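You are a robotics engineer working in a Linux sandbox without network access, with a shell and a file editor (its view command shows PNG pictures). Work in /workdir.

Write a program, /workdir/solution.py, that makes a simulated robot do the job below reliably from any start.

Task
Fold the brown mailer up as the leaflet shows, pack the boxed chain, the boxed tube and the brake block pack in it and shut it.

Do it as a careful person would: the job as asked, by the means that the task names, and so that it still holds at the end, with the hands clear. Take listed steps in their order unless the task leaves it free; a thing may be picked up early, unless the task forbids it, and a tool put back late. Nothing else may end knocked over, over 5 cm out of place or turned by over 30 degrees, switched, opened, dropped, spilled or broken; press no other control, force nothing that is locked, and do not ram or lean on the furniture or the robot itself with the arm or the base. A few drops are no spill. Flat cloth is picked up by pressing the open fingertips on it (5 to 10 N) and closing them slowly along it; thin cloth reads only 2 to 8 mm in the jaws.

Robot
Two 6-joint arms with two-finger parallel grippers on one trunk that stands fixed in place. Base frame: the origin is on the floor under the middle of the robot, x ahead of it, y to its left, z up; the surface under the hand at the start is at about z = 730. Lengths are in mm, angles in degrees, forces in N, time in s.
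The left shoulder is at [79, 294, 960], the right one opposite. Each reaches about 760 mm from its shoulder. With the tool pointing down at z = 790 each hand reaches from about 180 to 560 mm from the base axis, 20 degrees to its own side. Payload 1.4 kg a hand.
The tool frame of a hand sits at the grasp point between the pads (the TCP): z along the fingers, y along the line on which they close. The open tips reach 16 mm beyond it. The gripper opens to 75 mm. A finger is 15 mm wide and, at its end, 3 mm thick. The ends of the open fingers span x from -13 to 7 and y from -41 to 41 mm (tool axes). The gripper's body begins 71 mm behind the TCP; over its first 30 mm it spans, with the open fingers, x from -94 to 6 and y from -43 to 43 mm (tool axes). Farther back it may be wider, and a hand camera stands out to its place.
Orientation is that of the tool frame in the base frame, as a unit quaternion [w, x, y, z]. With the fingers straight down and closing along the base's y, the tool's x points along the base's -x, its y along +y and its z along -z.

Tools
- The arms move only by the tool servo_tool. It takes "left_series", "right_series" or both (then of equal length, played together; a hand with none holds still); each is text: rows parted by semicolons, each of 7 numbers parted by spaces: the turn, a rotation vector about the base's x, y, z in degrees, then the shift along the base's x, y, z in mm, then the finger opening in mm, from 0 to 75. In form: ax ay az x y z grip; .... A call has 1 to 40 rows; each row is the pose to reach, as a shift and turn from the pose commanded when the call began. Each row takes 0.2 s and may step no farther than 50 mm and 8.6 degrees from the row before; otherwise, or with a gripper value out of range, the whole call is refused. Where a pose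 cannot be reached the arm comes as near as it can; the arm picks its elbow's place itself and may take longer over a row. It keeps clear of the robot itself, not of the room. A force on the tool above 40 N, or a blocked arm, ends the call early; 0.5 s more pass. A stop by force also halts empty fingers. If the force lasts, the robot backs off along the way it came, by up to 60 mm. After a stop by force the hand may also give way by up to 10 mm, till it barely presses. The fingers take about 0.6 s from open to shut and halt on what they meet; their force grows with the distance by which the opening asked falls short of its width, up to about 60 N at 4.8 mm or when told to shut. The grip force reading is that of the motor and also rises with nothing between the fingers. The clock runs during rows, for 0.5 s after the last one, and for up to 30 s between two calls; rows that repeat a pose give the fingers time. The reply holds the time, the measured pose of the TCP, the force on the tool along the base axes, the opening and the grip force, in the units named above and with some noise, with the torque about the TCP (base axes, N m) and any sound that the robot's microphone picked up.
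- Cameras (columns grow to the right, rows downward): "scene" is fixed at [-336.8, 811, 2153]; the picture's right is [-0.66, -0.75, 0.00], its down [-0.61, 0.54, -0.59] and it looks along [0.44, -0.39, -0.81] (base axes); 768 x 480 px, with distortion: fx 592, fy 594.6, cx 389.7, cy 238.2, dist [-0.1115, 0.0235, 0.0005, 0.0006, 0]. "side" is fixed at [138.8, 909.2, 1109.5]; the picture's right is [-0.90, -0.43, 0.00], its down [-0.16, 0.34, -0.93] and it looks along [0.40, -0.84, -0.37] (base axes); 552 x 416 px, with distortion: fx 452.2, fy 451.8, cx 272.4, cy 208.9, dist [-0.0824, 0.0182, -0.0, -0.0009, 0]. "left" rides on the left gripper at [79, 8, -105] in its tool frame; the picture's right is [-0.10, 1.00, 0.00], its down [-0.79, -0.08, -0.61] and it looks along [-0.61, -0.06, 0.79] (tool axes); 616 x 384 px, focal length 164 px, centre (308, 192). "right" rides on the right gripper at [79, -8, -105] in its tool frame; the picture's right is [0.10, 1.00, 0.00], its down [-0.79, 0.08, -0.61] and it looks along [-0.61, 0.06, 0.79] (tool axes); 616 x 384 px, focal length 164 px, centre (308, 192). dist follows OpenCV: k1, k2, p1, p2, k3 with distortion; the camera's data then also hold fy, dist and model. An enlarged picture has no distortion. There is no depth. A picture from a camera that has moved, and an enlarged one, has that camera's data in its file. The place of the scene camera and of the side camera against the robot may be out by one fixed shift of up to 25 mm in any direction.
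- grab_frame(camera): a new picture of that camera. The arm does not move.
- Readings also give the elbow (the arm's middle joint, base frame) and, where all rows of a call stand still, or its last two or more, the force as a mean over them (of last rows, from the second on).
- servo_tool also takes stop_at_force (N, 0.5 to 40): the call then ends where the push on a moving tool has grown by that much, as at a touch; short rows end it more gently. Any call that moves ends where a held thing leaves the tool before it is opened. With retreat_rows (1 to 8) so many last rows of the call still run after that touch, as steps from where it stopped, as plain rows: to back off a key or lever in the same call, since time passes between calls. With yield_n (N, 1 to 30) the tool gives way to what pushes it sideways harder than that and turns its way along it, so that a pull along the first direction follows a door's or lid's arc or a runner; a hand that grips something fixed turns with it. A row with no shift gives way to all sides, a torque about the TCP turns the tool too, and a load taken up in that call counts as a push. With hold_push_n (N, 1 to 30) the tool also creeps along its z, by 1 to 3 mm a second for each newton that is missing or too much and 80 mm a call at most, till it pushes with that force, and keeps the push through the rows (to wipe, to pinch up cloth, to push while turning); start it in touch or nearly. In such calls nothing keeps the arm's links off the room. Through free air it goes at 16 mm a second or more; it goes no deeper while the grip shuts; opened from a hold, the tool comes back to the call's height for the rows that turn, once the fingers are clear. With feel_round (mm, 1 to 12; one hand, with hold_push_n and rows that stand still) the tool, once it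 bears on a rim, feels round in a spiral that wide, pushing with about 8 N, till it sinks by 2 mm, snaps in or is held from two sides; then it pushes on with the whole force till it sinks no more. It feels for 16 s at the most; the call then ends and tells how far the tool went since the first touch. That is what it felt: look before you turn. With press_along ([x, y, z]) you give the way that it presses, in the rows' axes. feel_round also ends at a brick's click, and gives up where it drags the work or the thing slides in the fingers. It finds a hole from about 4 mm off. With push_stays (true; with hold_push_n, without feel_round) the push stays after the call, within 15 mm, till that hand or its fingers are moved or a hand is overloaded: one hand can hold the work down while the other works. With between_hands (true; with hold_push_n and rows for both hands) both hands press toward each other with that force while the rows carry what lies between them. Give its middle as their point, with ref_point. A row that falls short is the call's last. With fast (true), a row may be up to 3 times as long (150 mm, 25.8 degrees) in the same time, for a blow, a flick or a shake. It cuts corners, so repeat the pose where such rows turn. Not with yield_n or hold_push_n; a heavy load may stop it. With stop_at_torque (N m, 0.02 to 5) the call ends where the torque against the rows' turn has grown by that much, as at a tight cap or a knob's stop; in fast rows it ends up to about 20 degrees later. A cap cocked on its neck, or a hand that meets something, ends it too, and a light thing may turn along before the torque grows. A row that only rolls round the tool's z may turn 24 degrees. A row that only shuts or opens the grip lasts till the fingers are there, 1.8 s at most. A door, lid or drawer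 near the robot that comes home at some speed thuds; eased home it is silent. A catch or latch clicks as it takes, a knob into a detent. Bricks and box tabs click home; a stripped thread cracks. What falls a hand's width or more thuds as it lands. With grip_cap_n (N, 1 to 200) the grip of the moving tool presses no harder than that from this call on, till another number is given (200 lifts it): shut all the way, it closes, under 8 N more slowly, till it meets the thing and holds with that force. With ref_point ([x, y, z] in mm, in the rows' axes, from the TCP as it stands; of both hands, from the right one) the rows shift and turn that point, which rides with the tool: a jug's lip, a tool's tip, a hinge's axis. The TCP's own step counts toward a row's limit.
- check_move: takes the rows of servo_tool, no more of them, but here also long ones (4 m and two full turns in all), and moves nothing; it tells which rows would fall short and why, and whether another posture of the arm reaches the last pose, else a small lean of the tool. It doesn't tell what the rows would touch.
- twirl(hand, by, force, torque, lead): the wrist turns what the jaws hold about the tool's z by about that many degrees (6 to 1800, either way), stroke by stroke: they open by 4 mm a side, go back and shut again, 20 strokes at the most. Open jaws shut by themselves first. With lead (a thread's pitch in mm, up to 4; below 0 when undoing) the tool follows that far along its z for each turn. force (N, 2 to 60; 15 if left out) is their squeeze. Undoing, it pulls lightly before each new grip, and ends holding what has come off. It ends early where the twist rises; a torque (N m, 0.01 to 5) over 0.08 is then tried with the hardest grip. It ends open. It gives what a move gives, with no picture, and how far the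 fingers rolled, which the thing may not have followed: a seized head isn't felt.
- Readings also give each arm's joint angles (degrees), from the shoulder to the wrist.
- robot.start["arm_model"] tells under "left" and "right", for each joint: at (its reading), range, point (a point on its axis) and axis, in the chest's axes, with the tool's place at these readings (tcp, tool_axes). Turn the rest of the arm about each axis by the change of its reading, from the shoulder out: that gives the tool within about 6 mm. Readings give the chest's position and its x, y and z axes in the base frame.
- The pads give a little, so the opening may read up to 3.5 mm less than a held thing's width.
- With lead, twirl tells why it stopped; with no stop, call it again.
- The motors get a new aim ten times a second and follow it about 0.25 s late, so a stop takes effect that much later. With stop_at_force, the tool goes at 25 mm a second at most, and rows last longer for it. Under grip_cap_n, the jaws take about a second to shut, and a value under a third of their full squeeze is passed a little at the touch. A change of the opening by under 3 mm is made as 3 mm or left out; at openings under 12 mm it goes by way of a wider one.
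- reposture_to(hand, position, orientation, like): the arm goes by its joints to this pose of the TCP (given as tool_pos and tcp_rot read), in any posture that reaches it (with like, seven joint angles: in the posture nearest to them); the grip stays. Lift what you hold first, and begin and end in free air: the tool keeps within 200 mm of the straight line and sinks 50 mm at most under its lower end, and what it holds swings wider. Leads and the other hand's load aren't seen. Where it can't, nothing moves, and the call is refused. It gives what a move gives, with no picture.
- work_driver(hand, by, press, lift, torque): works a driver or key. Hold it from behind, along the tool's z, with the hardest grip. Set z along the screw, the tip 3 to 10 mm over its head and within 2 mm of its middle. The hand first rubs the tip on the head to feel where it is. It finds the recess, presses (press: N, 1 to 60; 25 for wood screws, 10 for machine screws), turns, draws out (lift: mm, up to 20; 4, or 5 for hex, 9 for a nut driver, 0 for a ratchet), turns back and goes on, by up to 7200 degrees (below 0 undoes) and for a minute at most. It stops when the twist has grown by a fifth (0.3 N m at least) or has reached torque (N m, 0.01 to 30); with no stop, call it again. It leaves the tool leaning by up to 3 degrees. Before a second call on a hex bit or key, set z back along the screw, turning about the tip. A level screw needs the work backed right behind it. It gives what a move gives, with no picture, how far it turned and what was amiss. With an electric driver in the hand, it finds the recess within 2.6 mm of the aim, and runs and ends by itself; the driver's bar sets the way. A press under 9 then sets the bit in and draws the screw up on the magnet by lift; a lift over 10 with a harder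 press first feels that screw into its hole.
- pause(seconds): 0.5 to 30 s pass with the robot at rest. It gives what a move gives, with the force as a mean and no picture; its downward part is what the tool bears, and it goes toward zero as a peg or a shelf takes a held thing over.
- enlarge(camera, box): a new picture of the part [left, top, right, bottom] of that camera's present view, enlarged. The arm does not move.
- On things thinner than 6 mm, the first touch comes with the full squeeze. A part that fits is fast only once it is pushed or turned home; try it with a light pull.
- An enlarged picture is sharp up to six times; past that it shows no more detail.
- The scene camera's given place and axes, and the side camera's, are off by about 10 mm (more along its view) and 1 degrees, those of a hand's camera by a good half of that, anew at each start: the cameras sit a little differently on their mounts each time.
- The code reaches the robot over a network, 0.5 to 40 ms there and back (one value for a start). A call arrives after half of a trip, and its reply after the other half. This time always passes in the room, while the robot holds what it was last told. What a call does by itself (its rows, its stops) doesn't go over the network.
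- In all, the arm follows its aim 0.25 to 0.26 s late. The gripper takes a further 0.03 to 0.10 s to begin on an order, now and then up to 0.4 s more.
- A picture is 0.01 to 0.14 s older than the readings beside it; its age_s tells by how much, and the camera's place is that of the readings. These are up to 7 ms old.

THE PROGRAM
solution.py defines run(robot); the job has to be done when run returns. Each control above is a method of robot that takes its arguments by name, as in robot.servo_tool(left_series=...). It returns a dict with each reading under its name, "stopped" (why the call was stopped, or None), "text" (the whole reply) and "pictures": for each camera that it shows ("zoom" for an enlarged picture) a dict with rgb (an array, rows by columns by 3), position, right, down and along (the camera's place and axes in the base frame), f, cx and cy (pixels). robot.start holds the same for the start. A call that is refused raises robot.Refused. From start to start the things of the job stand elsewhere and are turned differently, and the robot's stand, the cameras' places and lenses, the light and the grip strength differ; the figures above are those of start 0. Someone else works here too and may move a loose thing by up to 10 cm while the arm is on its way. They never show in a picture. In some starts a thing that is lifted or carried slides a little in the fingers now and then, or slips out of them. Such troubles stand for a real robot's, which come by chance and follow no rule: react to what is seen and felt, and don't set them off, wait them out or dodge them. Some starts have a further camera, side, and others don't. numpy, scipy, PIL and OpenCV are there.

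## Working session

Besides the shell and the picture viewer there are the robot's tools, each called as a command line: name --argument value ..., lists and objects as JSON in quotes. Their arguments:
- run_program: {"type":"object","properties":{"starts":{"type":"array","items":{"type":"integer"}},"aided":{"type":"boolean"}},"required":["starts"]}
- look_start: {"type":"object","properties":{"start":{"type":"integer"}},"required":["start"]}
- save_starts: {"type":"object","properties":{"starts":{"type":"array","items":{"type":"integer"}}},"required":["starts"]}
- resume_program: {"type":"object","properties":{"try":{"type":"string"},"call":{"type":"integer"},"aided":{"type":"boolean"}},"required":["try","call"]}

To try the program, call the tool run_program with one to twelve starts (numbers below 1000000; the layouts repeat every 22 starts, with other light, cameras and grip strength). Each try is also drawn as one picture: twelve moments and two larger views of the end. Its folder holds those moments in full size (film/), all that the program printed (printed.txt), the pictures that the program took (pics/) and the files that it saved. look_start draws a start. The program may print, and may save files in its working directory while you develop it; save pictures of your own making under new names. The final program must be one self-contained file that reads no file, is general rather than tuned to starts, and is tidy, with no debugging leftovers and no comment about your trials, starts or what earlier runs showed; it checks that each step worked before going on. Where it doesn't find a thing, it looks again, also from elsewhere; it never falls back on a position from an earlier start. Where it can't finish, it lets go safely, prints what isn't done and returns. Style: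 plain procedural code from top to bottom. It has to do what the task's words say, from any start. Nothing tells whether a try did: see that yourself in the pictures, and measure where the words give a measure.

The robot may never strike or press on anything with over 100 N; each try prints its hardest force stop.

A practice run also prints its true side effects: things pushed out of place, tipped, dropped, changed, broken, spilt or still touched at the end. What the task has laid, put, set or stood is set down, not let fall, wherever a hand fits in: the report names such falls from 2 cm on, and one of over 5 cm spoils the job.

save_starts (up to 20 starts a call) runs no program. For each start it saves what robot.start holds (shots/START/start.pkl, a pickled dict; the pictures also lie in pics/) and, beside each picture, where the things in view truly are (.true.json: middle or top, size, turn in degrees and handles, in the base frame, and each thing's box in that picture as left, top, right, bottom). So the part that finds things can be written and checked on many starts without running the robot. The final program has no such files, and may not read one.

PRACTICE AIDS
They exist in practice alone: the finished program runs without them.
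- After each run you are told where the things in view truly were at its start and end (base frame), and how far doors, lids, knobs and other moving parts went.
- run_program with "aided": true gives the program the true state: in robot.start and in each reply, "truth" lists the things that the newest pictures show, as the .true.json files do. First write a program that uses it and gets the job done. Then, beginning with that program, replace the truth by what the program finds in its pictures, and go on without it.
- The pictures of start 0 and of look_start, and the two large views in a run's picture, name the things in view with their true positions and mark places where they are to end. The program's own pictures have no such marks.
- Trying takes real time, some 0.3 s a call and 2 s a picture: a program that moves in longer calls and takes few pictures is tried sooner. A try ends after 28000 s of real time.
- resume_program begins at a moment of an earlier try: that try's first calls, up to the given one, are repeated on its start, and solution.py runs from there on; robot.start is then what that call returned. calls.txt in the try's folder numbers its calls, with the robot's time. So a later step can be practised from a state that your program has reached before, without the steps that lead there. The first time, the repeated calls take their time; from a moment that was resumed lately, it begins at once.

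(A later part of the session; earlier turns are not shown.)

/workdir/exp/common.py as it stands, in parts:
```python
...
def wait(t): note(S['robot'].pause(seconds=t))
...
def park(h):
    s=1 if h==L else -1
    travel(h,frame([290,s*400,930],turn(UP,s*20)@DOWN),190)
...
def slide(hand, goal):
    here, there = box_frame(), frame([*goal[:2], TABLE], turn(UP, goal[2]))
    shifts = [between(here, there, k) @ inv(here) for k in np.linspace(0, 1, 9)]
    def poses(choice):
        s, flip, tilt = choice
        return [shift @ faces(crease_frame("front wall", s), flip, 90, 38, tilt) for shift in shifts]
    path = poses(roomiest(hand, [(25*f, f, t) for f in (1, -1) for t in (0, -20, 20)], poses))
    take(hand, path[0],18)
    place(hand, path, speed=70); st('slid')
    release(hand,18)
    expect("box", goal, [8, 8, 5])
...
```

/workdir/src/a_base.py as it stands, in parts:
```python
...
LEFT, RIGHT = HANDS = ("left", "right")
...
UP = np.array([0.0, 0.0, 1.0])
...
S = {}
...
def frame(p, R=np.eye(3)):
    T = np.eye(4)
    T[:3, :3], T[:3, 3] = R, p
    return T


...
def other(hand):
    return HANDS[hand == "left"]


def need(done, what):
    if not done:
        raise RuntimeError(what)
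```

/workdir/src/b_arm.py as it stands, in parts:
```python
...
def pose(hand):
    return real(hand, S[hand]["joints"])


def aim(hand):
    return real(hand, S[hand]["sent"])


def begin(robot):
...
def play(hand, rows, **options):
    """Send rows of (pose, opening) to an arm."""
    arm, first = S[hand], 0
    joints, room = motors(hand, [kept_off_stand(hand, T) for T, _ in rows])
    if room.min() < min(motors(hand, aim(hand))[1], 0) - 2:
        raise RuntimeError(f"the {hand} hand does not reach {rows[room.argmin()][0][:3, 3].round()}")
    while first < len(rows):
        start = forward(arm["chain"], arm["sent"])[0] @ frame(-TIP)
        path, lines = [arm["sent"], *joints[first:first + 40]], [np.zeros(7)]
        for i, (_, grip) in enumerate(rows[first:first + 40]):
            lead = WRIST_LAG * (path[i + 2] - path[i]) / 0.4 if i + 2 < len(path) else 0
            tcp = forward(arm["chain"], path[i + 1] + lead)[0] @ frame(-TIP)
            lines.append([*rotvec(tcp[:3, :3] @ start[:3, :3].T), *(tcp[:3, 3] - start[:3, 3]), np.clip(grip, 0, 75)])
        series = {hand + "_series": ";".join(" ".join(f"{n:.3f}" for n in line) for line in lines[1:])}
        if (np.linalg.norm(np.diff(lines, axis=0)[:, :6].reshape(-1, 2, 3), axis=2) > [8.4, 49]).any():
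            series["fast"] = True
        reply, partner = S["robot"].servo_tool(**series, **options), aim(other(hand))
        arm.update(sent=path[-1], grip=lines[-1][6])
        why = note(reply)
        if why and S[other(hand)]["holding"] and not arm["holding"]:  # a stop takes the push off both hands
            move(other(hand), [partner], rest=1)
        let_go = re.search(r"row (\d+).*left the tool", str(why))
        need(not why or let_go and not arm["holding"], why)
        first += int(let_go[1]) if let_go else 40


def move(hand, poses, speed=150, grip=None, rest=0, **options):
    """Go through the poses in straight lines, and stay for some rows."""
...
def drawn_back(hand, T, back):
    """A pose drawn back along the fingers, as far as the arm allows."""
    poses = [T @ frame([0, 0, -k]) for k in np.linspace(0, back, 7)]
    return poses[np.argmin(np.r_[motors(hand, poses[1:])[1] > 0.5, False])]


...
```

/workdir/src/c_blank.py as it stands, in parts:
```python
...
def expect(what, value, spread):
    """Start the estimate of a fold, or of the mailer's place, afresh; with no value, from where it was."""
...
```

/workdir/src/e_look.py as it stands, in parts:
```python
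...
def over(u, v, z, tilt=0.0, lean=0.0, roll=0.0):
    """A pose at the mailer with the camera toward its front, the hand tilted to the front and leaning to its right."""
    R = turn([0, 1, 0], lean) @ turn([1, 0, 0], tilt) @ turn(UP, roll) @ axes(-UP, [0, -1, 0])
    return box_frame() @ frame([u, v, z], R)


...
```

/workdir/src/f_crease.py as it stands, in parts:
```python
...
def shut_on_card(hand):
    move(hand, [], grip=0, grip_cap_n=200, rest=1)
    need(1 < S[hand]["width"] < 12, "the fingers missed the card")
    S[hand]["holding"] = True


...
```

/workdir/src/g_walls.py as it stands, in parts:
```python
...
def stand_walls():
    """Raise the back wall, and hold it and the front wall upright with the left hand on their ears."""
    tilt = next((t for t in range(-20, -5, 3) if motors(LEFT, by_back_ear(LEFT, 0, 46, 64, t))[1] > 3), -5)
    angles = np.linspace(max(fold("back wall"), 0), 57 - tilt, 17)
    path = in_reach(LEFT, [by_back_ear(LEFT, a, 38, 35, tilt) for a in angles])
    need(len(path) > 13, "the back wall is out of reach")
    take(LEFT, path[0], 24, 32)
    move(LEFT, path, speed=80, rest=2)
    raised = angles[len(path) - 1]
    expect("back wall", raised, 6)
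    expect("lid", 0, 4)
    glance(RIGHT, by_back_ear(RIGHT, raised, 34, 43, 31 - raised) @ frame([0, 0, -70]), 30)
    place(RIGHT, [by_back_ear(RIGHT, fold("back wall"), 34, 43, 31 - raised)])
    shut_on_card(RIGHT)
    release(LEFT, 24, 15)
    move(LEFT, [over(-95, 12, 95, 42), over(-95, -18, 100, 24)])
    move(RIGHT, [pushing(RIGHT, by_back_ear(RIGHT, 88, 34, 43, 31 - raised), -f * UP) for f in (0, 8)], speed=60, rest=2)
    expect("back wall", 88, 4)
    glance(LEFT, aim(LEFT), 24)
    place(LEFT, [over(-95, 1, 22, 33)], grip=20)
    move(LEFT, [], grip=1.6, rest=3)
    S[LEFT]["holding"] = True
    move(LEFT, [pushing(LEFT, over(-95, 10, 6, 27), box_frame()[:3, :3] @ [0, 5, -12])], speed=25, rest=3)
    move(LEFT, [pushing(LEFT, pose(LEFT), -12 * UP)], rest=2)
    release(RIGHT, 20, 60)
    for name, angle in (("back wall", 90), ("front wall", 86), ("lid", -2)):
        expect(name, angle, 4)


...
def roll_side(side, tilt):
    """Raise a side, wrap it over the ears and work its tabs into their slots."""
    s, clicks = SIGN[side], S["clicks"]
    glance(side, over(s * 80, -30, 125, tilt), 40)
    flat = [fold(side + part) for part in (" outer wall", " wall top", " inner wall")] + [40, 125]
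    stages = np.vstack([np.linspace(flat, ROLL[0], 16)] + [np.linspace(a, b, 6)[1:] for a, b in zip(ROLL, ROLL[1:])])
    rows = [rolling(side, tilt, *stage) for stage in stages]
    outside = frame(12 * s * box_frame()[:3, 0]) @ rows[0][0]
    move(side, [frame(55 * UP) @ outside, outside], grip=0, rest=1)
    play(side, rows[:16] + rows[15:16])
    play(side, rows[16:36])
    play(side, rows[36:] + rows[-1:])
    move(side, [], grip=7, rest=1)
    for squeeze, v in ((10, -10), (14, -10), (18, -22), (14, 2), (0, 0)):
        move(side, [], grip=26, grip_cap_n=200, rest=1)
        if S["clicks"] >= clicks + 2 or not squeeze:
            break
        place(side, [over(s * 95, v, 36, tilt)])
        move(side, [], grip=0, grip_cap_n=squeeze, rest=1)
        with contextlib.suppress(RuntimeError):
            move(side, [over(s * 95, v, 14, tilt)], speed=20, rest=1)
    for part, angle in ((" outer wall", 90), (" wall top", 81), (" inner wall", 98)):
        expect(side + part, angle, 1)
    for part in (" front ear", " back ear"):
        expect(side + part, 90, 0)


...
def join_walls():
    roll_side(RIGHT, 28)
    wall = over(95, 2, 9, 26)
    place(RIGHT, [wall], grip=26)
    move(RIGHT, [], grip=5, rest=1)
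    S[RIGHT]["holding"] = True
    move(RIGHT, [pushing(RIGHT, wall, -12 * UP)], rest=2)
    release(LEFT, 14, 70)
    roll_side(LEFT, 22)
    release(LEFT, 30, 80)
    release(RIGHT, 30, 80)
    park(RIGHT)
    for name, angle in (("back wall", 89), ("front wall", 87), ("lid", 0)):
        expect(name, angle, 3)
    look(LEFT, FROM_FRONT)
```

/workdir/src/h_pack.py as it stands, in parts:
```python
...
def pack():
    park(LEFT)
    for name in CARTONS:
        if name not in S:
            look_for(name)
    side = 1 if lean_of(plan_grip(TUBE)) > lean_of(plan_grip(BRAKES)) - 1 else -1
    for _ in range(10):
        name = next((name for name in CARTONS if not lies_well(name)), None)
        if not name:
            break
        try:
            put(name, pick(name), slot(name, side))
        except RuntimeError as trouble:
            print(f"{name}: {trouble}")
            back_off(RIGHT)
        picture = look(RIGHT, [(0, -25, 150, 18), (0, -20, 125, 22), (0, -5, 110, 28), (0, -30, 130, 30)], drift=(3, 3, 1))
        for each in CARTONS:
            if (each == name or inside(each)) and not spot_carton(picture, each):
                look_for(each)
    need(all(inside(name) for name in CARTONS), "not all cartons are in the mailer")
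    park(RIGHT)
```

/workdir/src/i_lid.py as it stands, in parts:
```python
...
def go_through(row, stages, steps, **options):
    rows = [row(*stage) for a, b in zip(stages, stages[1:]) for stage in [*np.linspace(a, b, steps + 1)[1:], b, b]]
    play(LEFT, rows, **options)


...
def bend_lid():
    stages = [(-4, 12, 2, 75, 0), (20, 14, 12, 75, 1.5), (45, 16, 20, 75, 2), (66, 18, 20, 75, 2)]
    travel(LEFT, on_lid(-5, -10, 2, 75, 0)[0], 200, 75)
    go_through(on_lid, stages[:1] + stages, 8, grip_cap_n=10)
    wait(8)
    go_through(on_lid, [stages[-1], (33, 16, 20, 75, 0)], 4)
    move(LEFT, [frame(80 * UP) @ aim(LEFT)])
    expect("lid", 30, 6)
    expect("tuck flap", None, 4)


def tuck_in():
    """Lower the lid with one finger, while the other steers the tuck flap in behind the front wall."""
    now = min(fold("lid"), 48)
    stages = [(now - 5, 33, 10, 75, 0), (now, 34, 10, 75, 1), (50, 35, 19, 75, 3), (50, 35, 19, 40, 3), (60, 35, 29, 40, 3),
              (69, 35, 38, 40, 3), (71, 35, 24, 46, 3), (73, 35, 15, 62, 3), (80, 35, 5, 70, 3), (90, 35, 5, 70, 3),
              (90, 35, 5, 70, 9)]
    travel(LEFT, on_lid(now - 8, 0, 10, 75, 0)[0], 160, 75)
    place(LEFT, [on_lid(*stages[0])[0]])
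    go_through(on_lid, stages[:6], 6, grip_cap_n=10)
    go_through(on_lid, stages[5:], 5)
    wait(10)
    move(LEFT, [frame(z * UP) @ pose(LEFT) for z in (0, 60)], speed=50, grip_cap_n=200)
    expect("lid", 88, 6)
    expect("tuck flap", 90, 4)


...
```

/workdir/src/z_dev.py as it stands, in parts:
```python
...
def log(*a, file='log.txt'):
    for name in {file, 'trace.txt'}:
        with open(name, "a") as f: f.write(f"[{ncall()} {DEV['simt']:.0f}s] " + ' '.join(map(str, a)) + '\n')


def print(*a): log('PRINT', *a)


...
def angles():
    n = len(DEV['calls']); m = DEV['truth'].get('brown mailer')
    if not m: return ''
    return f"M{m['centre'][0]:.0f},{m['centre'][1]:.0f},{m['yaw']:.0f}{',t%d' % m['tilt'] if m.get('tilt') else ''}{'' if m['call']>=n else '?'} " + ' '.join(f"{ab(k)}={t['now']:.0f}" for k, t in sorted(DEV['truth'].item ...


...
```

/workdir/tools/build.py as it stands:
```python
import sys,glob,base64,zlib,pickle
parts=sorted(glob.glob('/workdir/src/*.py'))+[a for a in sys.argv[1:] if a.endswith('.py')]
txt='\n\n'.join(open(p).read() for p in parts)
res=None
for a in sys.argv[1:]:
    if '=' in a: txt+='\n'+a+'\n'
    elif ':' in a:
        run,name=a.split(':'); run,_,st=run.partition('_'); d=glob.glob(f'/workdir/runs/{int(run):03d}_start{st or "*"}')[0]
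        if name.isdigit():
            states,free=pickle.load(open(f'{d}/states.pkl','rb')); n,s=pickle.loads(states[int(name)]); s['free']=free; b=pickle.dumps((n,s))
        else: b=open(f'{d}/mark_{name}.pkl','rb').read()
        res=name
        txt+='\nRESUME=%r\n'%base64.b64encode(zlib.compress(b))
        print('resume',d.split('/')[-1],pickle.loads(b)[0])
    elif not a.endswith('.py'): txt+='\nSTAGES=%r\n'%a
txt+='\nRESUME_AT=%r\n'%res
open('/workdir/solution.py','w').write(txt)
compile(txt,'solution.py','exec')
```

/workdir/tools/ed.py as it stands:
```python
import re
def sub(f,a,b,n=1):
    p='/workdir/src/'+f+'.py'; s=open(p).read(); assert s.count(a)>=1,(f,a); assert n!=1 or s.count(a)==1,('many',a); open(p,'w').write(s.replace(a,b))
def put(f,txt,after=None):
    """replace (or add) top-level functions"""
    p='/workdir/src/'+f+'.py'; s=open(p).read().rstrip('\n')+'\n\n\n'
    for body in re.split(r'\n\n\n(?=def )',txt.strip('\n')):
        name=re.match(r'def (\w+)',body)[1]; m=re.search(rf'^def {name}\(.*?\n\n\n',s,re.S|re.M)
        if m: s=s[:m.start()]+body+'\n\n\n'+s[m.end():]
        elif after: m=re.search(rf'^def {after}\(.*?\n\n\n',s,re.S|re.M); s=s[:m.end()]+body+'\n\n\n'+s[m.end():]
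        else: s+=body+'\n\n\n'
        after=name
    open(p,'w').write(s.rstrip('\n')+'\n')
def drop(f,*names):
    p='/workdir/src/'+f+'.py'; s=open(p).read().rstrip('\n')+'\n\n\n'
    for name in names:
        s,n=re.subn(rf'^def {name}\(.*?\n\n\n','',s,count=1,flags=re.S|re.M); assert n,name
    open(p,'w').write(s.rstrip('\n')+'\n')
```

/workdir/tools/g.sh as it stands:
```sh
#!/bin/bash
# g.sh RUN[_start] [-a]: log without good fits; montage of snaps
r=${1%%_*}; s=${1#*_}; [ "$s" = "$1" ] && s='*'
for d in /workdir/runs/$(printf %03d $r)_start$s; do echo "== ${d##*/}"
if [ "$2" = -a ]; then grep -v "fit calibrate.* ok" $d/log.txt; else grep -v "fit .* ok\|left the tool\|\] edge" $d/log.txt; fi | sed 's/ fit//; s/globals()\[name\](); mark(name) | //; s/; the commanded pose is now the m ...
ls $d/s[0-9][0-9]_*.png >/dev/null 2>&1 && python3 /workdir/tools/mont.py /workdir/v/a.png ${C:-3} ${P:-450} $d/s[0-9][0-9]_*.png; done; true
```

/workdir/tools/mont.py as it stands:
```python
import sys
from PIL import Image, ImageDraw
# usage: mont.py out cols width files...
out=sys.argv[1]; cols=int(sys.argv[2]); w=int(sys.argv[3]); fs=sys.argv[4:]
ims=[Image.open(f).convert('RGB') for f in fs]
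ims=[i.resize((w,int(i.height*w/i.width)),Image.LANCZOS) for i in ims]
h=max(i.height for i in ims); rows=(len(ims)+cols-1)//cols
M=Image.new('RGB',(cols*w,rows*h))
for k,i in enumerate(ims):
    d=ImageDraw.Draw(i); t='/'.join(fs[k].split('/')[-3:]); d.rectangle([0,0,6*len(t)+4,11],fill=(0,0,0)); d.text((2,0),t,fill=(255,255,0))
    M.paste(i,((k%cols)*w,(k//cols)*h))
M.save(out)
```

View /workdir/runs/087_start3/s00_end.png

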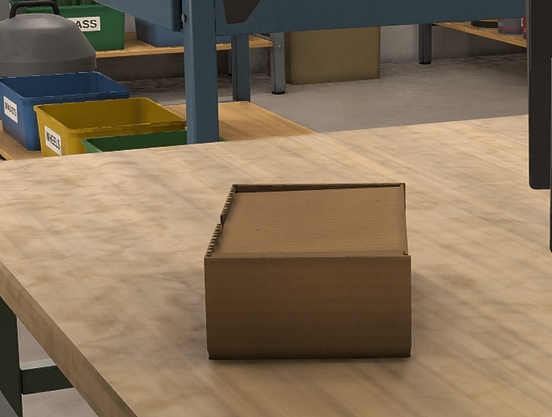

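```bash
cd /workdir && cat > /tmp/e7.py <<'EOF'
exec(open('/workdir/tools/ed.py').read())
sub('i_lid','''(80, 35, 5, 70, 3), (90, 35, 5, 70, 3),
              (90, 35, 5, 70, 9)]''','''(80, 35, 5, 70, 3), (90, 35, 5, 70, 5)]''')
sub('i_lid','''    go_through(on_lid, stages[5:], 5)
    wait(10)
''','''    go_through(on_lid, stages[5:], 5)
    for _ in range(7):
        if S[LEFT]["force"][2] < 12:
            move(LEFT, [frame(-2.5 * UP) @ aim(LEFT)], rest=2)
    wait(10)
''')
sub('i_lid','''    move(LEFT, [frame(80 * UP) @ aim(LEFT)])
''','''    move(LEFT, [frame(80 * UP) @ aim(LEFT)], grip_cap_n=200)
''')
sub('i_lid','expect("lid", 30, 6)','expect("lid", 36, 6)')
sub('h_pack','[(0, -25, 150, 18), (0, -20, 125, 22),','[(0, -20, 125, 22),')
sub('b_arm','''        reply, partner = S["robot"].servo_tool(**series, **options), aim(other(hand))
''','''        try:
            reply, partner = S["robot"].servo_tool(**series, **options), aim(other(hand))
        except S["robot"].Refused as refusal:
            raise RuntimeError(str(refusal)) from refusal
''')
put('b_arm','''
def holds(hand):
    """Note that a hand has taken hold of something, and at what height."""
    S[hand]["holding"] = pose(hand)[2, 3]


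def back_off(hand):
    """Set down what the hand holds, let go of it and draw the hand back."""
    lifted = S[hand]["holding"] and pose(hand)[2, 3] - S[hand]["holding"]
    S[hand]["holding"] = False
    if lifted > 12 and S[hand]["width"] > 1:
        with contextlib.suppress(RuntimeError):
            move(hand, [frame(-lifted * UP) @ pose(hand)], 25, stop_at_force=10)
    T, wider = pose(hand), min(S[hand]["width"] + 18, 75)
    for goal, grip in ((T, S[hand]["grip"]), (T, wider), (drawn_back(hand, T, 50), wider)):
        with contextlib.suppress(RuntimeError):
            move(hand, [goal], 60, grip, 1, grip_cap_n=200)
''','roomiest')
sub('f_crease','S[hand]["holding"] = True','holds(hand)')
sub('g_walls','S[LEFT]["holding"] = True','holds(LEFT)')
sub('g_walls','S[RIGHT]["holding"] = True','holds(RIGHT)')
sub('h_pack','S[RIGHT]["holding"] = True','holds(RIGHT)')
sub('g_walls','''            move(side, [over(s * 95, v, 14, tilt)], speed=20, rest=1)
''','''            move(side, [over(s * 95, v, 14, tilt)], speed=20, rest=1)
    need(S["clicks"] > clicks, f"the {side} tabs do not click in")
''')
open('/workdir/src/j_run.py','w').write('''# ---------------------------------------------------------------- the job
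STEPS = (("find the blank", survey),
         ("crease the front wall and its ears", crease_front),
         ("crease the sides and the back ears", crease_sides),
         ("bring the blank between the hands", to_work_place),
         ("stand the front and back walls up", stand_walls),
         ("lock the sides", join_walls),
         ("pack the cartons", pack),
         ("fold the lid's flaps", crease_lid),
         ("shut the lid", shut_lid))


def run(robot):
    begin(robot)
    for i, (_, step) in enumerate(STEPS):
        try:
            step()
        except (RuntimeError, robot.Refused) as trouble:
            print(f"Stopped: {trouble}. Not done: {'; '.join(what for what, _ in STEPS[i:])}.")
            for hand in HANDS:
                back_off(hand)
            break
    for hand in HANDS:
        with contextlib.suppress(RuntimeError):
            park(hand)
''')
EOF
python3 /tmp/e7.py; cat >> src/z_dev.py <<'EOF'


def after():
    park(L); wait(5); log('END', angles())
EOF
timeout 500 python3 tools/d1.py 0 1 11 14 18;  python3 tools/build.py survey,crease_front,crease_sides,to_work_place,stand_walls,join_walls,pack,crease_lid,shut_lid,after
```

```text
join_walls the right tabs do not click in
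0 505 {}
join_walls the right tabs do not click in
1 524 {}
join_walls the right tabs do not click in
11 557 {}
join_walls the right tabs do not click in
14 522 {}
join_walls the right tabs do not click in
18 521 {}
```

run_program --starts '[0,1,2,11,14]' --aided true

```text
start 0: the program ran to its end; ended at 174 s after 112 calls; force stops 0; side effects: none; picture: runs/088_start0/film.png
truly, at the start (base frame, mm): brown mailer middle [407.0, 270.0, 731.0], turned -61.0 degrees; boxed chain middle [454.0, -181.0, 749.0], turned -156.0 degrees; brown mailer inside top [410.0, 272.0, 733.0], turned -61.0 degrees; boxed tube middle [486.0, -257.0, 755.0], turned -159.0 degrees; brake block pack middle [424.0, -111.0, 748.0], turned -157.0 degrees; brown mailer front wall middle [329.0, 226.0, 731.0], turned to 0.0 degrees (shut 90.0, open 0.0); brown mailer right front ear middle [389.0, 121.0, 731.0], turned to -0.0 degrees (shut 90.0, open 0.0); bicycle spares board middle [455.0, -183.0, 734.0], turned -157.0 degrees; brown mailer right outer wall middle [470.0, 157.0, 731.0], turned to -0.0 degrees (shut 90.0, open 0.0); brown mailer left front ear middle [271.0, 333.0, 731.0], turned to -0.0 degrees (shut 90.0, open 0.0); brown mailer right wall top middle [486.0, 127.0, 731.0], turned to 0.0 degrees (shut 90.0, open 0.0); brown mailer back wall middle [485.0, 313.0, 731.0], turned to -0.0 degrees (shut 90.0, open 0.0); brown mailer right inner wall middle [502.0, 98.0, 731.0], turned to 0.0 degrees (shut 90.0, open 0.0); brown mailer left outer wall middle [344.0, 382.0, 731.0], turned to -0.0 degrees (shut 90.0, open 0.0); brown mailer right back ear middle [543.0, 207.0, 731.0], turned to 0.0 degrees (shut 90.0, open 0.0); brown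 mailer left wall top middle [328.0, 412.0, 731.0], turned to 0.0 degrees (shut 90.0, open 0.0)
truly, at the end (base frame, mm): brown mailer middle [423.0, 279.0, 732.0], turned -61.0 degrees; boxed chain middle [454.0, -181.0, 749.0], turned -156.0 degrees; brown mailer inside top [427.0, 281.0, 733.0], turned -61.0 degrees; boxed tube middle [486.0, -257.0, 755.0], turned -159.0 degrees; brake block pack middle [424.0, -111.0, 748.0], turned -157.0 degrees; brown mailer front wall middle [346.0, 235.0, 738.0], turned to 12.0 degrees (shut 90.0, open 0.0); brown mailer back wall middle [501.0, 323.0, 732.0], turned to -0.3 degrees (shut 90.0, open 0.0); brown mailer right outer wall middle [487.0, 167.0, 732.0], turned to 0.0 degrees (shut 90.0, open 0.0); brown mailer right front ear middle [407.0, 130.0, 737.0], turned to 0.0 degrees (shut 90.0, open 0.0); brown mailer right back ear middle [560.0, 217.0, 732.0], turned to 0.0 degrees (shut 90.0, open 0.0); brown mailer right wall top middle [503.0, 137.0, 732.0], turned to -0.0 degrees (shut 90.0, open 0.0); brown mailer left outer wall middle [360.0, 391.0, 732.0], turned to 0.0 degrees (shut 90.0, open 0.0); brown mailer right inner wall middle [520.0, 108.0, 732.0], turned to 0.0 degrees (shut 90.0, open 0.0); brown mailer left front ear middle [287.0, 341.0, 737.0], turned to 0.0 degrees (shut 90.0, open 0.0); brown mailer left back ear middle [440.0, 428.0, 732.0], turned to 0.0 degrees (shut 90.0, open 0.0); brown mailer lid middle [578.0, 366.0, 732.0], turned to 0.0 degrees (shut 90.0, open 0.0)
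truly, parts that move: brown mailer front wall turns from 90 (shut) to 0 (open) degrees: 0 at the start, 0 to 37.9 on the way, 12 at the end; brown mailer right front ear turns from 90 (shut) to 0 (open) degrees: -0 at the start, -0 to -0 on the way, 0 at the end; brown mailer right outer wall turns from 90 (shut) to 0 (open) degrees: -0 at the start, -0 to -0 on the way, 0 at the end; brown mailer left front ear turns from 90 (shut) to 0 (open) degrees: -0 at the start, -0 to -0 on the way, 0 at the end; brown mailer right wall top turns from 90 (shut) to 0 (open) degrees: 0 at the start, 0 to 0 on the way, -0 at the end; brown mailer back wall turns from 90 (shut) to 0 (open) degrees: -0 at the start, -0.4 to -0 on the way, -0.3 at the end; brown mailer right inner wall turns from 90 (shut) to 0 (open) degrees: 0 at the start, 0 to 0 on the way, 0 at the end; brown mailer left outer wall turns from 90 (shut) to 0 (open) degrees: -0 at the start, -0 to 0.1 on the way, 0 at the end

start 1: the program ran to its end; ended at 818 s after 431 calls; force stops 1, the hardest at 40 N; side effects: none; picture: runs/088_start1/film.png
truly, at the start (base frame, mm): brown mailer middle [434.0, 298.0, 731.0], turned -98.0 degrees; boxed chain middle [654.0, -149.0, 749.0], turned 57.0 degrees; brown mailer inside top [438.0, 298.0, 733.0], turned -98.0 degrees; boxed tube middle [586.0, -103.0, 755.0], turned 54.0 degrees; brake block pack middle [718.0, -191.0, 748.0], turned 56.0 degrees; brown mailer right front ear middle [330.0, 191.0, 731.0], turned to -0.0 degrees (shut 90.0, open 0.0); brown mailer right wall top middle [412.0, 137.0, 731.0], turned to 0.0 degrees (shut 90.0, open 0.0); brown mailer right inner wall middle [407.0, 104.0, 731.0], turned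 to 0.0 degrees (shut 90.0, open 0.0); brown mailer right outer wall middle [417.0, 171.0, 731.0], turned to -0.0 degrees (shut 90.0, open 0.0); brown mailer front wall middle [346.0, 311.0, 731.0], turned to -0.0 degrees (shut 90.0, open 0.0); brown mailer right back ear middle [505.0, 166.0, 731.0], turned to 0.0 degrees (shut 90.0, open 0.0); brown mailer back wall middle [523.0, 286.0, 731.0], turned to -0.0 degrees (shut 90.0, open 0.0); brown mailer left front ear middle [364.0, 430.0, 731.0], turned to -0.0 degrees (shut 90.0, open 0.0); brown mailer right lid wing middle [596.0, 165.0, 731.0], turned to 0.0 degrees (shut 90.0, open 0.0); brown mailer left outer wall middle [452.0, 426.0, 731.0], turned to -0.0 degrees (shut 90.0, open 0.0); brown mailer lid middle [610.0, 274.0, 731.0], turned to -0.0 degrees (shut 90.0, open 0.0)
truly, at the end (base frame, mm): brown mailer middle [375.0, 233.0, 731.0], turned -65.0 degrees; boxed chain middle [405.0, 124.0, 756.0], turned 25.0 degrees; brown mailer inside top [378.0, 235.0, 733.0], turned -65.0 degrees; boxed tube middle [586.0, -103.0, 755.0], turned 54.0 degrees; brake block pack middle [718.0, -191.0, 748.0], turned 56.0 degrees; brown mailer left lid wing middle [383.0, 358.0, 851.0], turned to 1.1 degrees (shut 90.0, open 0.0); brown mailer left wall top middle [335.0, 319.0, 793.0], turned to 81.2 degrees (shut 90.0, open 0.0); brown mailer tuck flap middle [430.0, 259.0, 934.0], turned to 0.1 degrees (shut 90.0, open 0.0); brown mailer left outer wall middle [333.0, 322.0, 762.0], turned to 89.6 degrees (shut 90.0, open 0.0); brown mailer right lid wing middle [476.0, 159.0, 851.0], turned to -1.2 degrees (shut 90.0, open 0.0); brown mailer left inner wall middle [336.0, 316.0, 764.0], turned to 98.0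 degrees (shut 90.0, open 0.0); brown mailer right wall top middle [415.0, 147.0, 792.0], turned to 92.8 degrees (shut 90.0, open 0.0); brown mailer left back ear middle [365.0, 333.0, 761.0], turned to 89.5 degrees (shut 90.0, open 0.0); brown mailer left front ear middle [305.0, 305.0, 761.0], turned to 89.5 degrees (shut 90.0, open 0.0); brown mailer lid middle [429.0, 258.0, 850.0], turned to -0.3 degrees (shut 90.0, open 0.0); brown mailer right front ear middle [385.0, 133.0, 761.0], turned to 89.5 degrees (shut 90.0, open 0.0)
truly, parts that move: brown mailer right front ear turns from 90 (shut) to 0 (open) degrees: -0 at the start, -0.1 to 150.6 on the way, 89.5 at the end; brown mailer right wall top turns from 90 (shut) to 0 (open) degrees: 0 at the start, 0 to 99.5 on the way, 92.8 at the end; brown mailer right inner wall turns from 90 (shut) to 0 (open) degrees: 0 at the start, 0 to 107.2 on the way, 86.5 at the end; brown mailer right outer wall turns from 90 (shut) to 0 (open) degrees: -0 at the start, -0 to 90.4 on the way, 89.6 at the end; brown mailer front wall turns from 90 (shut) to 0 (open) degrees: -0 at the start, -0 to 126.9 on the way, 89.5 at the end; brown mailer right back ear turns from 90 (shut) to 0 (open) degrees: 0 at the start, 0 to 154.8 on the way, 89.5 at the end; brown mailer back wall turns from 90 (shut) to 0 (open) degrees: -0 at the start, -0.9 to 90.2 on the way, 89.6 at the end; brown mailer left front ear turns from 90 (shut) to 0 (open) degrees: -0 at the start, -0.4 to 149.9 on the way, 89.5 at the end

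start 2: the program ran to its end; ended at 1051 s after 486 calls; force stops 0; side effects: none; picture: runs/088_start2/film.png
truly, at the start (base frame, mm): brown mailer middle [410.0, 222.0, 731.0], turned -29.0 degrees; boxed chain middle [522.0, -113.0, 749.0], turned -67.0 degrees; brown mailer inside top [412.0, 226.0, 733.0], turned -29.0 degrees; boxed tube middle [598.0, -81.0, 755.0], turned -70.0 degrees; brake block pack middle [452.0, -142.0, 748.0], turned -67.0 degrees; brown mailer left front ear middle [261.0, 202.0, 731.0], turned to -0.0 degrees (shut 90.0, open 0.0); brown mailer front wall middle [367.0, 144.0, 731.0], turned to 0.0 degrees (shut 90.0, open 0.0); brown mailer left outer wall middle [297.0, 284.0, 731.0], turned to -0.0 degrees (shut 90.0, open 0.0); brown mailer left wall top middle [267.0, 300.0, 731.0], turned to 0.0 degrees (shut 90.0, open 0.0); brown mailer left inner wall middle [238.0, 316.0, 731.0], turned to 0.0 degrees (shut 90.0, open 0.0); brown mailer left back ear middle [346.0, 357.0, 731.0], turned to 0.0 degrees (shut 90.0, open 0.0); brown mailer back wall middle [453.0, 301.0, 731.0], turned to -0.0 degrees (shut 90.0, open 0.0); brown mailer right front ear middle [474.0, 87.0, 731.0], turned to -0.0 degrees (shut 90.0, open 0.0); brown mailer right outer wall middle [523.0, 160.0, 731.0], turned to -0.0 degrees (shut 90.0, open 0.0); brown mailer right back ear middle [559.0, 242.0, 731.0], turned to 0.0 degrees (shut 90.0, open 0.0); brown mailer right wall top middle [553.0, 144.0, 731.0], turned to 0.0 degrees (shut 90.0, open 0.0)
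truly, at the end (base frame, mm): brown mailer middle [428.0, 152.0, 731.0], turned -113.0 degrees; boxed chain middle [432.0, 157.0, 743.0], turned 158.0 degrees; brown mailer inside top [432.0, 150.0, 733.0], turned -113.0 degrees; boxed tube middle [405.0, 106.0, 749.0], turned 158.0 degrees; brake block pack middle [459.0, 208.0, 742.0], turned 158.0 degrees; brown mailer left front ear middle [435.0, 253.0, 761.0], turned to 89.5 degrees (shut 90.0, open 0.0); brown mailer left wall top middle [465.0, 240.0, 793.0], turned to 85.5 degrees (shut 90.0, open 0.0); brown mailer left outer wall middle [467.0, 243.0, 762.0], turned to 89.6 degrees (shut 90.0, open 0.0); brown mailer left lid wing middle [462.0, 231.0, 768.0], turned to 92.5 degrees (shut 90.0, open 0.0); brown mailer left inner wall middle [464.0, 236.0, 763.0], turned to 93.9 degrees (shut 90.0, open 0.0); brown mailer front wall middle [373.0, 175.0, 762.0], turned to 89.3 degrees (shut 90.0, open 0.0); brown mailer tuck flap middle [377.0, 174.0, 761.0], turned to 89.3 degrees (shut 90.0, open 0.0); brown mailer left back ear middle [495.0, 227.0, 760.0], turned to 89.5 degrees (shut 90.0, open 0.0); brown mailer lid middle [428.0, 152.0, 790.0], turned to 91.1 degrees (shut 90.0, open 0.0); brown mailer back wall middle [482.0, 129.0, 762.0], turned to 91.1 degrees (shut 90.0, open 0.0); brown mailer right front ear middle [360.0, 78.0, 761.0], turned to 89.5 degrees (shut 90.0, open 0.0)
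truly, parts that move: brown mailer left front ear turns from 90 (shut) to 0 (open) degrees: -0 at the start, -0.1 to 148.7 on the way, 89.5 at the end; brown mailer front wall turns from 90 (shut) to 0 (open) degrees: 0 at the start, 0 to 130.8 on the way, 89.3 at the end; brown mailer left outer wall turns from 90 (shut) to 0 (open) degrees: -0 at the start, -0 to 90.3 on the way, 89.6 at the end; brown mailer left wall top turns from 90 (shut) to 0 (open) degrees: 0 at the start, 0 to 98.1 on the way, 85.5 at the end; brown mailer left inner wall turns from 90 (shut) to 0 (open) degrees: 0 at the start, 0 to 110.2 on the way, 93.9 at the end; brown mailer left back ear turns from 90 (shut) to 0 (open) degrees: 0 at the start, 0 to 154.9 on the way, 89.5 at the end; brown mailer back wall turns from 90 (shut) to 0 (open) degrees: -0 at the start, -0.1 to 91.3 on the way, 91.1 at the end; brown mailer right front ear turns from 90 (shut) to 0 (open) degrees: -0 at the start, -0 to 150.6 on the way, 89.5 at the end

start 11: the program ran to its end; ended at 1096 s after 492 calls; force stops 0; side effects: none; picture: runs/088_start11/film.png
truly, at the start (base frame, mm): brown mailer middle [359.0, 89.0, 731.0], turned -120.0 degrees; boxed chain middle [355.0, -330.0, 749.0], turned -179.0 degrees; brown mailer inside top [363.0, 87.0, 733.0], turned -120.0 degrees; boxed tube middle [355.0, -412.0, 755.0], turned 178.0 degrees; brake block pack middle [355.0, -254.0, 748.0], turned -180.0 degrees; bicycle spares board middle [355.0, -332.0, 734.0], turned -180.0 degrees; brown mailer right front ear middle [222.0, 28.0, 731.0], turned to -0.0 degrees (shut 90.0, open 0.0); brown mailer right outer wall middle [295.0, -23.0, 731.0], turned to -0.0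 degrees (shut 90.0, open 0.0); brown mailer right wall top middle [278.0, -52.0, 731.0], turned to 0.0 degrees (shut 90.0, open 0.0); brown mailer front wall middle [282.0, 134.0, 731.0], turned to 0.0 degrees (shut 90.0, open 0.0); brown mailer right inner wall middle [262.0, -81.0, 731.0], turned to 0.0 degrees (shut 90.0, open 0.0); brown mailer right back ear middle [375.0, -60.0, 731.0], turned to 0.0 degrees (shut 90.0, open 0.0); brown mailer back wall middle [437.0, 45.0, 731.0], turned to -0.0 degrees (shut 90.0, open 0.0); brown mailer left front ear middle [343.0, 238.0, 731.0], turned to -0.0 degrees (shut 90.0, open 0.0); brown mailer right lid wing middle [459.0, -95.0, 731.0], turned to 0.0 degrees (shut 90.0, open 0.0); brown mailer left outer wall middle [424.0, 201.0, 731.0], turned to -0.0 degrees (shut 90.0, open 0.0)
truly, at the end (base frame, mm): brown mailer middle [429.0, 144.0, 731.0], turned -116.0 degrees; boxed chain middle [427.0, 148.0, 743.0], turned 155.0 degrees; brown mailer inside top [433.0, 142.0, 733.0], turned -116.0 degrees; boxed tube middle [403.0, 96.0, 749.0], turned 155.0 degrees; brake block pack middle [456.0, 199.0, 742.0], turned 153.0 degrees; bicycle spares board middle [355.0, -332.0, 734.0], turned -180.0 degrees; brown mailer left front ear middle [441.0, 244.0, 761.0], turned to 89.5 degrees (shut 90.0, open 0.0); brown mailer left wall top middle [471.0, 230.0, 793.0], turned to 81.4 degrees (shut 90.0, open 0.0); brown mailer left lid wing middle [467.0, 222.0, 769.0], turned to 90.8 degrees (shut 90.0, open 0.0); brown mailer left outer wall middle [472.0, 233.0, 762.0], turned to 89.6 degrees (shut 90.0, open 0.0); brown mailer left inner wall middle [469.0, 226.0, 764.0], turned to 97.8 degrees (shut 90.0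, open 0.0); brown mailer front wall middle [376.0, 170.0, 762.0], turned to 89.5 degrees (shut 90.0, open 0.0); brown mailer tuck flap middle [379.0, 169.0, 763.0], turned to 89.5 degrees (shut 90.0, open 0.0); brown mailer lid middle [430.0, 144.0, 792.0], turned to 90.1 degrees (shut 90.0, open 0.0); brown mailer left back ear middle [500.0, 216.0, 760.0], turned to 89.5 degrees (shut 90.0, open 0.0); brown mailer right front ear middle [358.0, 73.0, 761.0], turned to 89.5 degrees (shut 90.0, open 0.0)
truly, parts that move: brown mailer right front ear turns from 90 (shut) to 0 (open) degrees: -0 at the start, -0 to 150.7 on the way, 89.5 at the end; brown mailer right outer wall turns from 90 (shut) to 0 (open) degrees: -0 at the start, -0 to 90.4 on the way, 89.6 at the end; brown mailer right wall top turns from 90 (shut) to 0 (open) degrees: 0 at the start, 0 to 99 on the way, 81.1 at the end; brown mailer front wall turns from 90 (shut) to 0 (open) degrees: 0 at the start, 0 to 130.7 on the way, 89.5 at the end; brown mailer right inner wall turns from 90 (shut) to 0 (open) degrees: 0 at the start, 0 to 103.7 on the way, 98.1 at the end; brown mailer right back ear turns from 90 (shut) to 0 (open) degrees: 0 at the start, 0 to 154.1 on the way, 89.5 at the end; brown mailer back wall turns from 90 (shut) to 0 (open) degrees: -0 at the start, -0.1 to 91.3 on the way, 90.8 at the end; brown mailer left front ear turns from 90 (shut) to 0 (open) degrees: -0 at the start, -0.2 to 147.9 on the way, 89.5 at the end

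start 14: the program ran to its end; ended at 172 s after 112 calls; force stops 0; side effects: none; picture: runs/088_start14/film.png
truly, at the start (base frame, mm): brown mailer middle [473.0, 173.0, 731.0], turned -167.0 degrees; boxed chain middle [411.0, -276.0, 749.0], turned 20.0 degrees; brown mailer inside top [474.0, 169.0, 733.0], turned -167.0 degrees; boxed tube middle [384.0, -198.0, 755.0], turned 17.0 degrees; brake block pack middle [435.0, -348.0, 748.0], turned 19.0 degrees; brown mailer right wall top middle [314.0, 136.0, 731.0], turned to 0.0 degrees (shut 90.0, open 0.0); brown mailer right inner wall middle [282.0, 129.0, 731.0], turned to 0.0 degrees (shut 90.0, open 0.0); brown mailer right outer wall middle [347.0, 144.0, 731.0], turned to -0.0 degrees (shut 90.0, open 0.0); brown mailer right back ear middle [375.0, 60.0, 731.0], turned to 0.0 degrees (shut 90.0, open 0.0); brown mailer right front ear middle [335.0, 231.0, 731.0], turned to -0.0 degrees (shut 90.0, open 0.0); brown mailer right lid wing middle [407.0, -26.0, 731.0], turned to 0.0 degrees (shut 90.0, open 0.0); brown mailer back wall middle [493.0, 86.0, 731.0], turned to -0.0 degrees (shut 90.0, open 0.0); brown mailer front wall middle [453.0, 260.0, 731.0], turned to 0.0 degrees (shut 90.0, open 0.0); brown mailer lid middle [513.0, 0.0, 731.0], turned to -0.0 degrees (shut 90.0, open 0.0); bicycle spares board middle [410.0, -274.0, 734.0], turned 19.0 degrees; brown mailer tuck flap middle [532.0, -82.0, 731.0], turned to -0.0 degrees (shut 90.0, open 0.0)
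truly, at the end (base frame, mm): brown mailer middle [474.0, 166.0, 732.0], turned -166.0 degrees; boxed chain middle [411.0, -276.0, 749.0], turned 20.0 degrees; brown mailer inside top [475.0, 162.0, 733.0], turned -166.0 degrees; boxed tube middle [384.0, -198.0, 755.0], turned 17.0 degrees; brake block pack middle [435.0, -348.0, 748.0], turned 19.0 degrees; brown mailer front wall middle [453.0, 252.0, 737.0], turned to 10.9 degrees (shut 90.0, open 0.0); brown mailer back wall middle [495.0, 79.0, 732.0], turned to -0.0 degrees (shut 90.0, open 0.0); brown mailer right outer wall middle [349.0, 136.0, 732.0], turned to 0.3 degrees (shut 90.0, open 0.0); brown mailer right front ear middle [335.0, 223.0, 737.0], turned to 0.0 degrees (shut 90.0, open 0.0); brown mailer right back ear middle [377.0, 52.0, 732.0], turned to 0.0 degrees (shut 90.0, open 0.0); brown mailer right wall top middle [316.0, 128.0, 732.0], turned to -0.0 degrees (shut 90.0, open 0.0); brown mailer left outer wall middle [599.0, 197.0, 732.0], turned to 0.0 degrees (shut 90.0, open 0.0); brown mailer right inner wall middle [283.0, 120.0, 732.0], turned to -0.0 degrees (shut 90.0, open 0.0); brown mailer left front ear middle [571.0, 280.0, 737.0], turned to 0.1 degrees (shut 90.0, open 0.0); brown mailer left back ear middle [613.0, 109.0, 732.0], turned to 0.0 degrees (shut 90.0, open 0.0); brown mailer lid middle [516.0, -6.0, 732.0], turned to 0.0 degrees (shut 90.0, open 0.0)
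truly, parts that move: brown mailer right wall top turns from 90 (shut) to 0 (open) degrees: 0 at the start, 0 to 0 on the way, -0 at the end; brown mailer right inner wall turns from 90 (shut) to 0 (open) degrees: 0 at the start, 0 to 0 on the way, -0 at the end; brown mailer right outer wall turns from 90 (shut) to 0 (open) degrees: -0 at the start, -0 to 0.6 on the way, 0.3 at the end; brown mailer right back ear turns from 90 (shut) to 0 (open) degrees: 0 at the start, 0 to 0 on the way, 0 at the end; brown mailer right front ear turns from 90 (shut) to 0 (open) degrees: -0 at the start, -0 to -0 on the way, 0 at the end; brown mailer right lid wing turns from 90 (shut) to 0 (open) degrees: 0 at the start, 0 to 0 on the way, 0 at the end; brown mailer back wall turns from 90 (shut) to 0 (open) degrees: -0 at the start, -0 to -0 on the way, -0 at the end; brown mailer front wall turns from 90 (shut) to 0 (open) degrees: 0 at the start, 0 to 25.6 on the way, 10.9 at the end
```

```bash
cd /workdir && W=170 tools/g.sh 88 | grep -v " spot .*err"
```

```text
== 088_start0
[45 67s] MARK survey real 97 M407,270,-61 
[68 111s] PRINT front wall: the fingers missed the card
[81 130s] PRINT front wall: the fingers missed the card
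[94 149s] PRINT front wall: the fingers missed the card
[107 167s] PRINT front wall: the fingers missed the card
[112 174s] FAIL raise_flap("front wall", 24, 38, ALONG + FROM_ABOVE) | raise RuntimeError(f"the {name} does not come up") | RuntimeError: the front wall does not come up
[112 174s] real time 256
== 088_start1
[44 64s] MARK survey real 95 M434,298,-98 
[57 92s] STOPPED pinch>keep stopped in row 2 (left hand): the force on the tool passed its limit at 40 N (the readings are from after the stop)
[57 92s] PRINT front wall: stopped in row 2 (left hand): the force on the tool passed its limit at 40 N (the readings are from after the stop)
[70 111s] PRINT front wall: the fingers missed the card
[145 282s] MARK crease_front real 573 M362,298,-91 BW=-0 FW=74 LFE=90 RFE=90
[227 493s] MARK crease_sides real 1047 M359,291,-91 BW=-0 FW=75 LBE=92 LFE=89 LOW=29 LWT=1 RBE=92 RFE=89 RIW=1 ROW=28 RWT=1
[247 527s] MARK to_work_place real 1112 M406,152,-58 BW=-0 FW=76 LBE=92 LFE=89 LIW=1 LOW=29 LWT=1 RBE=92 RFE=89 ROW=28 RWT=1
[272 567s] MARK stand_walls real 1230 M412,156,-64 LBE=93 LFE=93 LIW=1 LOW=29 LWT=1 RBE=86 RFE=89 RIW=1 ROW=28 RWT=1
[284 593s] NOTE heard click, click
[305 629s] NOTE heard click, click
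[315 645s] MARK join_walls real 1526 M413,156,-64 FW=89 LFE=90 LIW=98 LWT=81 RFE=90 RIW=99 RWT=81
[327 667s] put r FAILED 14/93:-0.35 21/53:-0.10 err78,-85,-10
[334 677s] look r FAILED 15/85:-0.28 7/38:-0.29 err45,-106,11 !RWT81/87 !RIW98/92
[344 692s] PRINT boxed chain: the fingers missed the boxed chain
[355 707s] PRINT boxed chain: the fingers missed the boxed chain
[366 723s] PRINT boxed chain: the fingers missed the boxed chain
[376 738s] PRINT boxed chain: the fingers missed the boxed chain
[387 753s] PRINT boxed chain: the fingers missed the boxed chain
[398 770s] PRINT boxed chain: the fingers missed the boxed chain
[409 786s] PRINT boxed chain: the fingers missed the boxed chain
[419 804s] PRINT boxed chain: the fingers missed the boxed chain
[426 813s] PRINT boxed chain: the right hand does not reach [414. 127. 848.]
[431 818s] FAIL need(all(inside(name) for name in CARTONS), "not all cartons are in the mailer") | raise RuntimeError(what) | RuntimeError: not all cartons are in the mai
[431 818s] real time 1919
== 088_start11
[45 69s] MARK survey real 101 M359,89,-120 
[141 290s] MARK crease_front real 620 M336,298,-93 BW=-0 FW=78 LFE=88 RFE=90
[226 506s] MARK crease_sides real 1123 M324,296,-94 BW=-0 FW=78 LBE=90 LFE=88 LOW=30 LWT=1 RBE=92 RFE=89 ROW=31 RWT=1
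[246 540s] MARK to_work_place real 1189 M400,151,-59 BW=-0 FW=78 LBE=90 LFE=88 LOW=30 LWT=1 RBE=92 RFE=89 ROW=31 RWT=1
[271 580s] MARK stand_walls real 1313 M407,155,-62 LBE=91 LFE=92 LIW=1 LOW=30 LWT=1 RBE=87 RFE=89 ROW=31 RWT=1
[283 607s] NOTE heard click, click
[304 643s] NOTE heard click, click
[314 657s] MARK join_walls real 1612 M407,157,-61 FW=91 LFE=90 LIW=98 LWT=81 RFE=90 RIW=98 RWT=81
[317 663s] spot tube FAILED
[319 665s] spot tube FAILED
[321 667s] spot tube FAILED
[372 753s] MARK pack real 1799 M406,158,-61 BW=90 FW=91 LBE=90 LFE=90 LIW=98 LOW=90 LWT=81
[459 983s] MARK crease_lid real 2575 M431,143,-116 FW=90 LFE=90 LIW=98 LLW=91 LWT=81 LID=-1 RFE=90 RIW=98 RLW=90 RWT=81 TF=91
[490 1087s] MARK shut_lid real 2841 M429,144,-116 FW=90 LFE=90 LIW=98 LLW=91 LWT=81 LID=90 RFE=90 RIW=98 RLW=90 RWT=81 TF=90
[492 1096s] END M429,144,-116 FW=90 LBE=90 LFE=90 LIW=98 LLW=91 LOW=90 LWT=81 LID=90 RFE=90 TF=90
[492 1096s] MARK after real 2852 M429,144,-116 FW=90 LBE=90 LFE=90 LIW=98 LLW=91 LOW=90 LWT=81 LID=90 RFE=90 TF=90
[492 1096s] real time 2852
== 088_start14
[45 70s] MARK survey real 100 M473,173,-167 
[68 113s] PRINT front wall: the fingers missed the card
[81 130s] PRINT front wall: the fingers missed the card
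[94 148s] PRINT front wall: the fingers missed the card
[107 165s] PRINT front wall: the fingers missed the card
[112 172s] FAIL raise_flap("front wall", 24, 38, ALONG + FROM_ABOVE) | raise RuntimeError(f"the {name} does not come up") | RuntimeError: the front wall does not come up
[112 172s] real time 259
== 088_start2
[45 65s] MARK survey real 99 M410,222,-29 
[128 249s] MARK crease_front real 546 M341,304,-90 BW=-0 FW=76 LFE=89 RFE=90
[200 436s] MARK crease_sides real 992 M330,310,-90 BW=-0 FW=78 LBE=92 LFE=88 LOW=32 RBE=94 RFE=89 ROW=32 RWT=1
[220 471s] MARK to_work_place real 1062 M383,174,-56 BW=-0 FW=78 LBE=92 LFE=88 LOW=32 RBE=94 RFE=89 ROW=32 RWT=1
[245 510s] MARK stand_walls real 1176 M391,177,-60 LBE=91 LFE=91 LOW=32 RBE=86 RFE=85 ROW=32 RWT=1
[257 536s] NOTE heard click, click
[278 571s] NOTE heard click, click
[288 586s] MARK join_walls real 1448 M389,178,-59 FW=89 LFE=90 LIW=94 LWT=86 RFE=90 RIW=100 RWT=80
[341 668s] spot tube FAILED
[343 671s] spot tube FAILED
[345 674s] spot tube FAILED
[347 676s] spot tube FAILED
[349 679s] spot tube FAILED
[351 681s] spot tube FAILED
[354 688s] MARK pack real 1650 M390,178,-58 BW=89 FW=89 LBE=90 LFE=90 LIW=94 LOW=90 LWT=86
[466 979s] MARK crease_lid real 2673 M437,148,-112 FW=89 LFE=90 LIW=94 LLW=92 LWT=86 LID=-1 RFE=90 RIW=100 RLW=91 RWT=80 TF=90
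[484 1042s] MARK shut_lid real 2839 M428,152,-113 FW=89 LFE=90 LIW=94 LLW=92 LWT=86 LID=91 RFE=90 RIW=100 RLW=91 RWT=80 TF=89
[486 1051s] END M428,152,-113 BW=91 FW=89 LBE=90 LFE=90 LIW=94 LLW=92 LOW=90 LWT=86 LID=91 RFE=90 TF=89
[486 1051s] MARK after real 2851 M428,152,-113 BW=91 FW=89 LBE=90 LFE=90 LIW=94 LLW=92 LOW=90 LWT=86 LID=91 RFE=90 TF=89
[486 1051s] real time 2851
```

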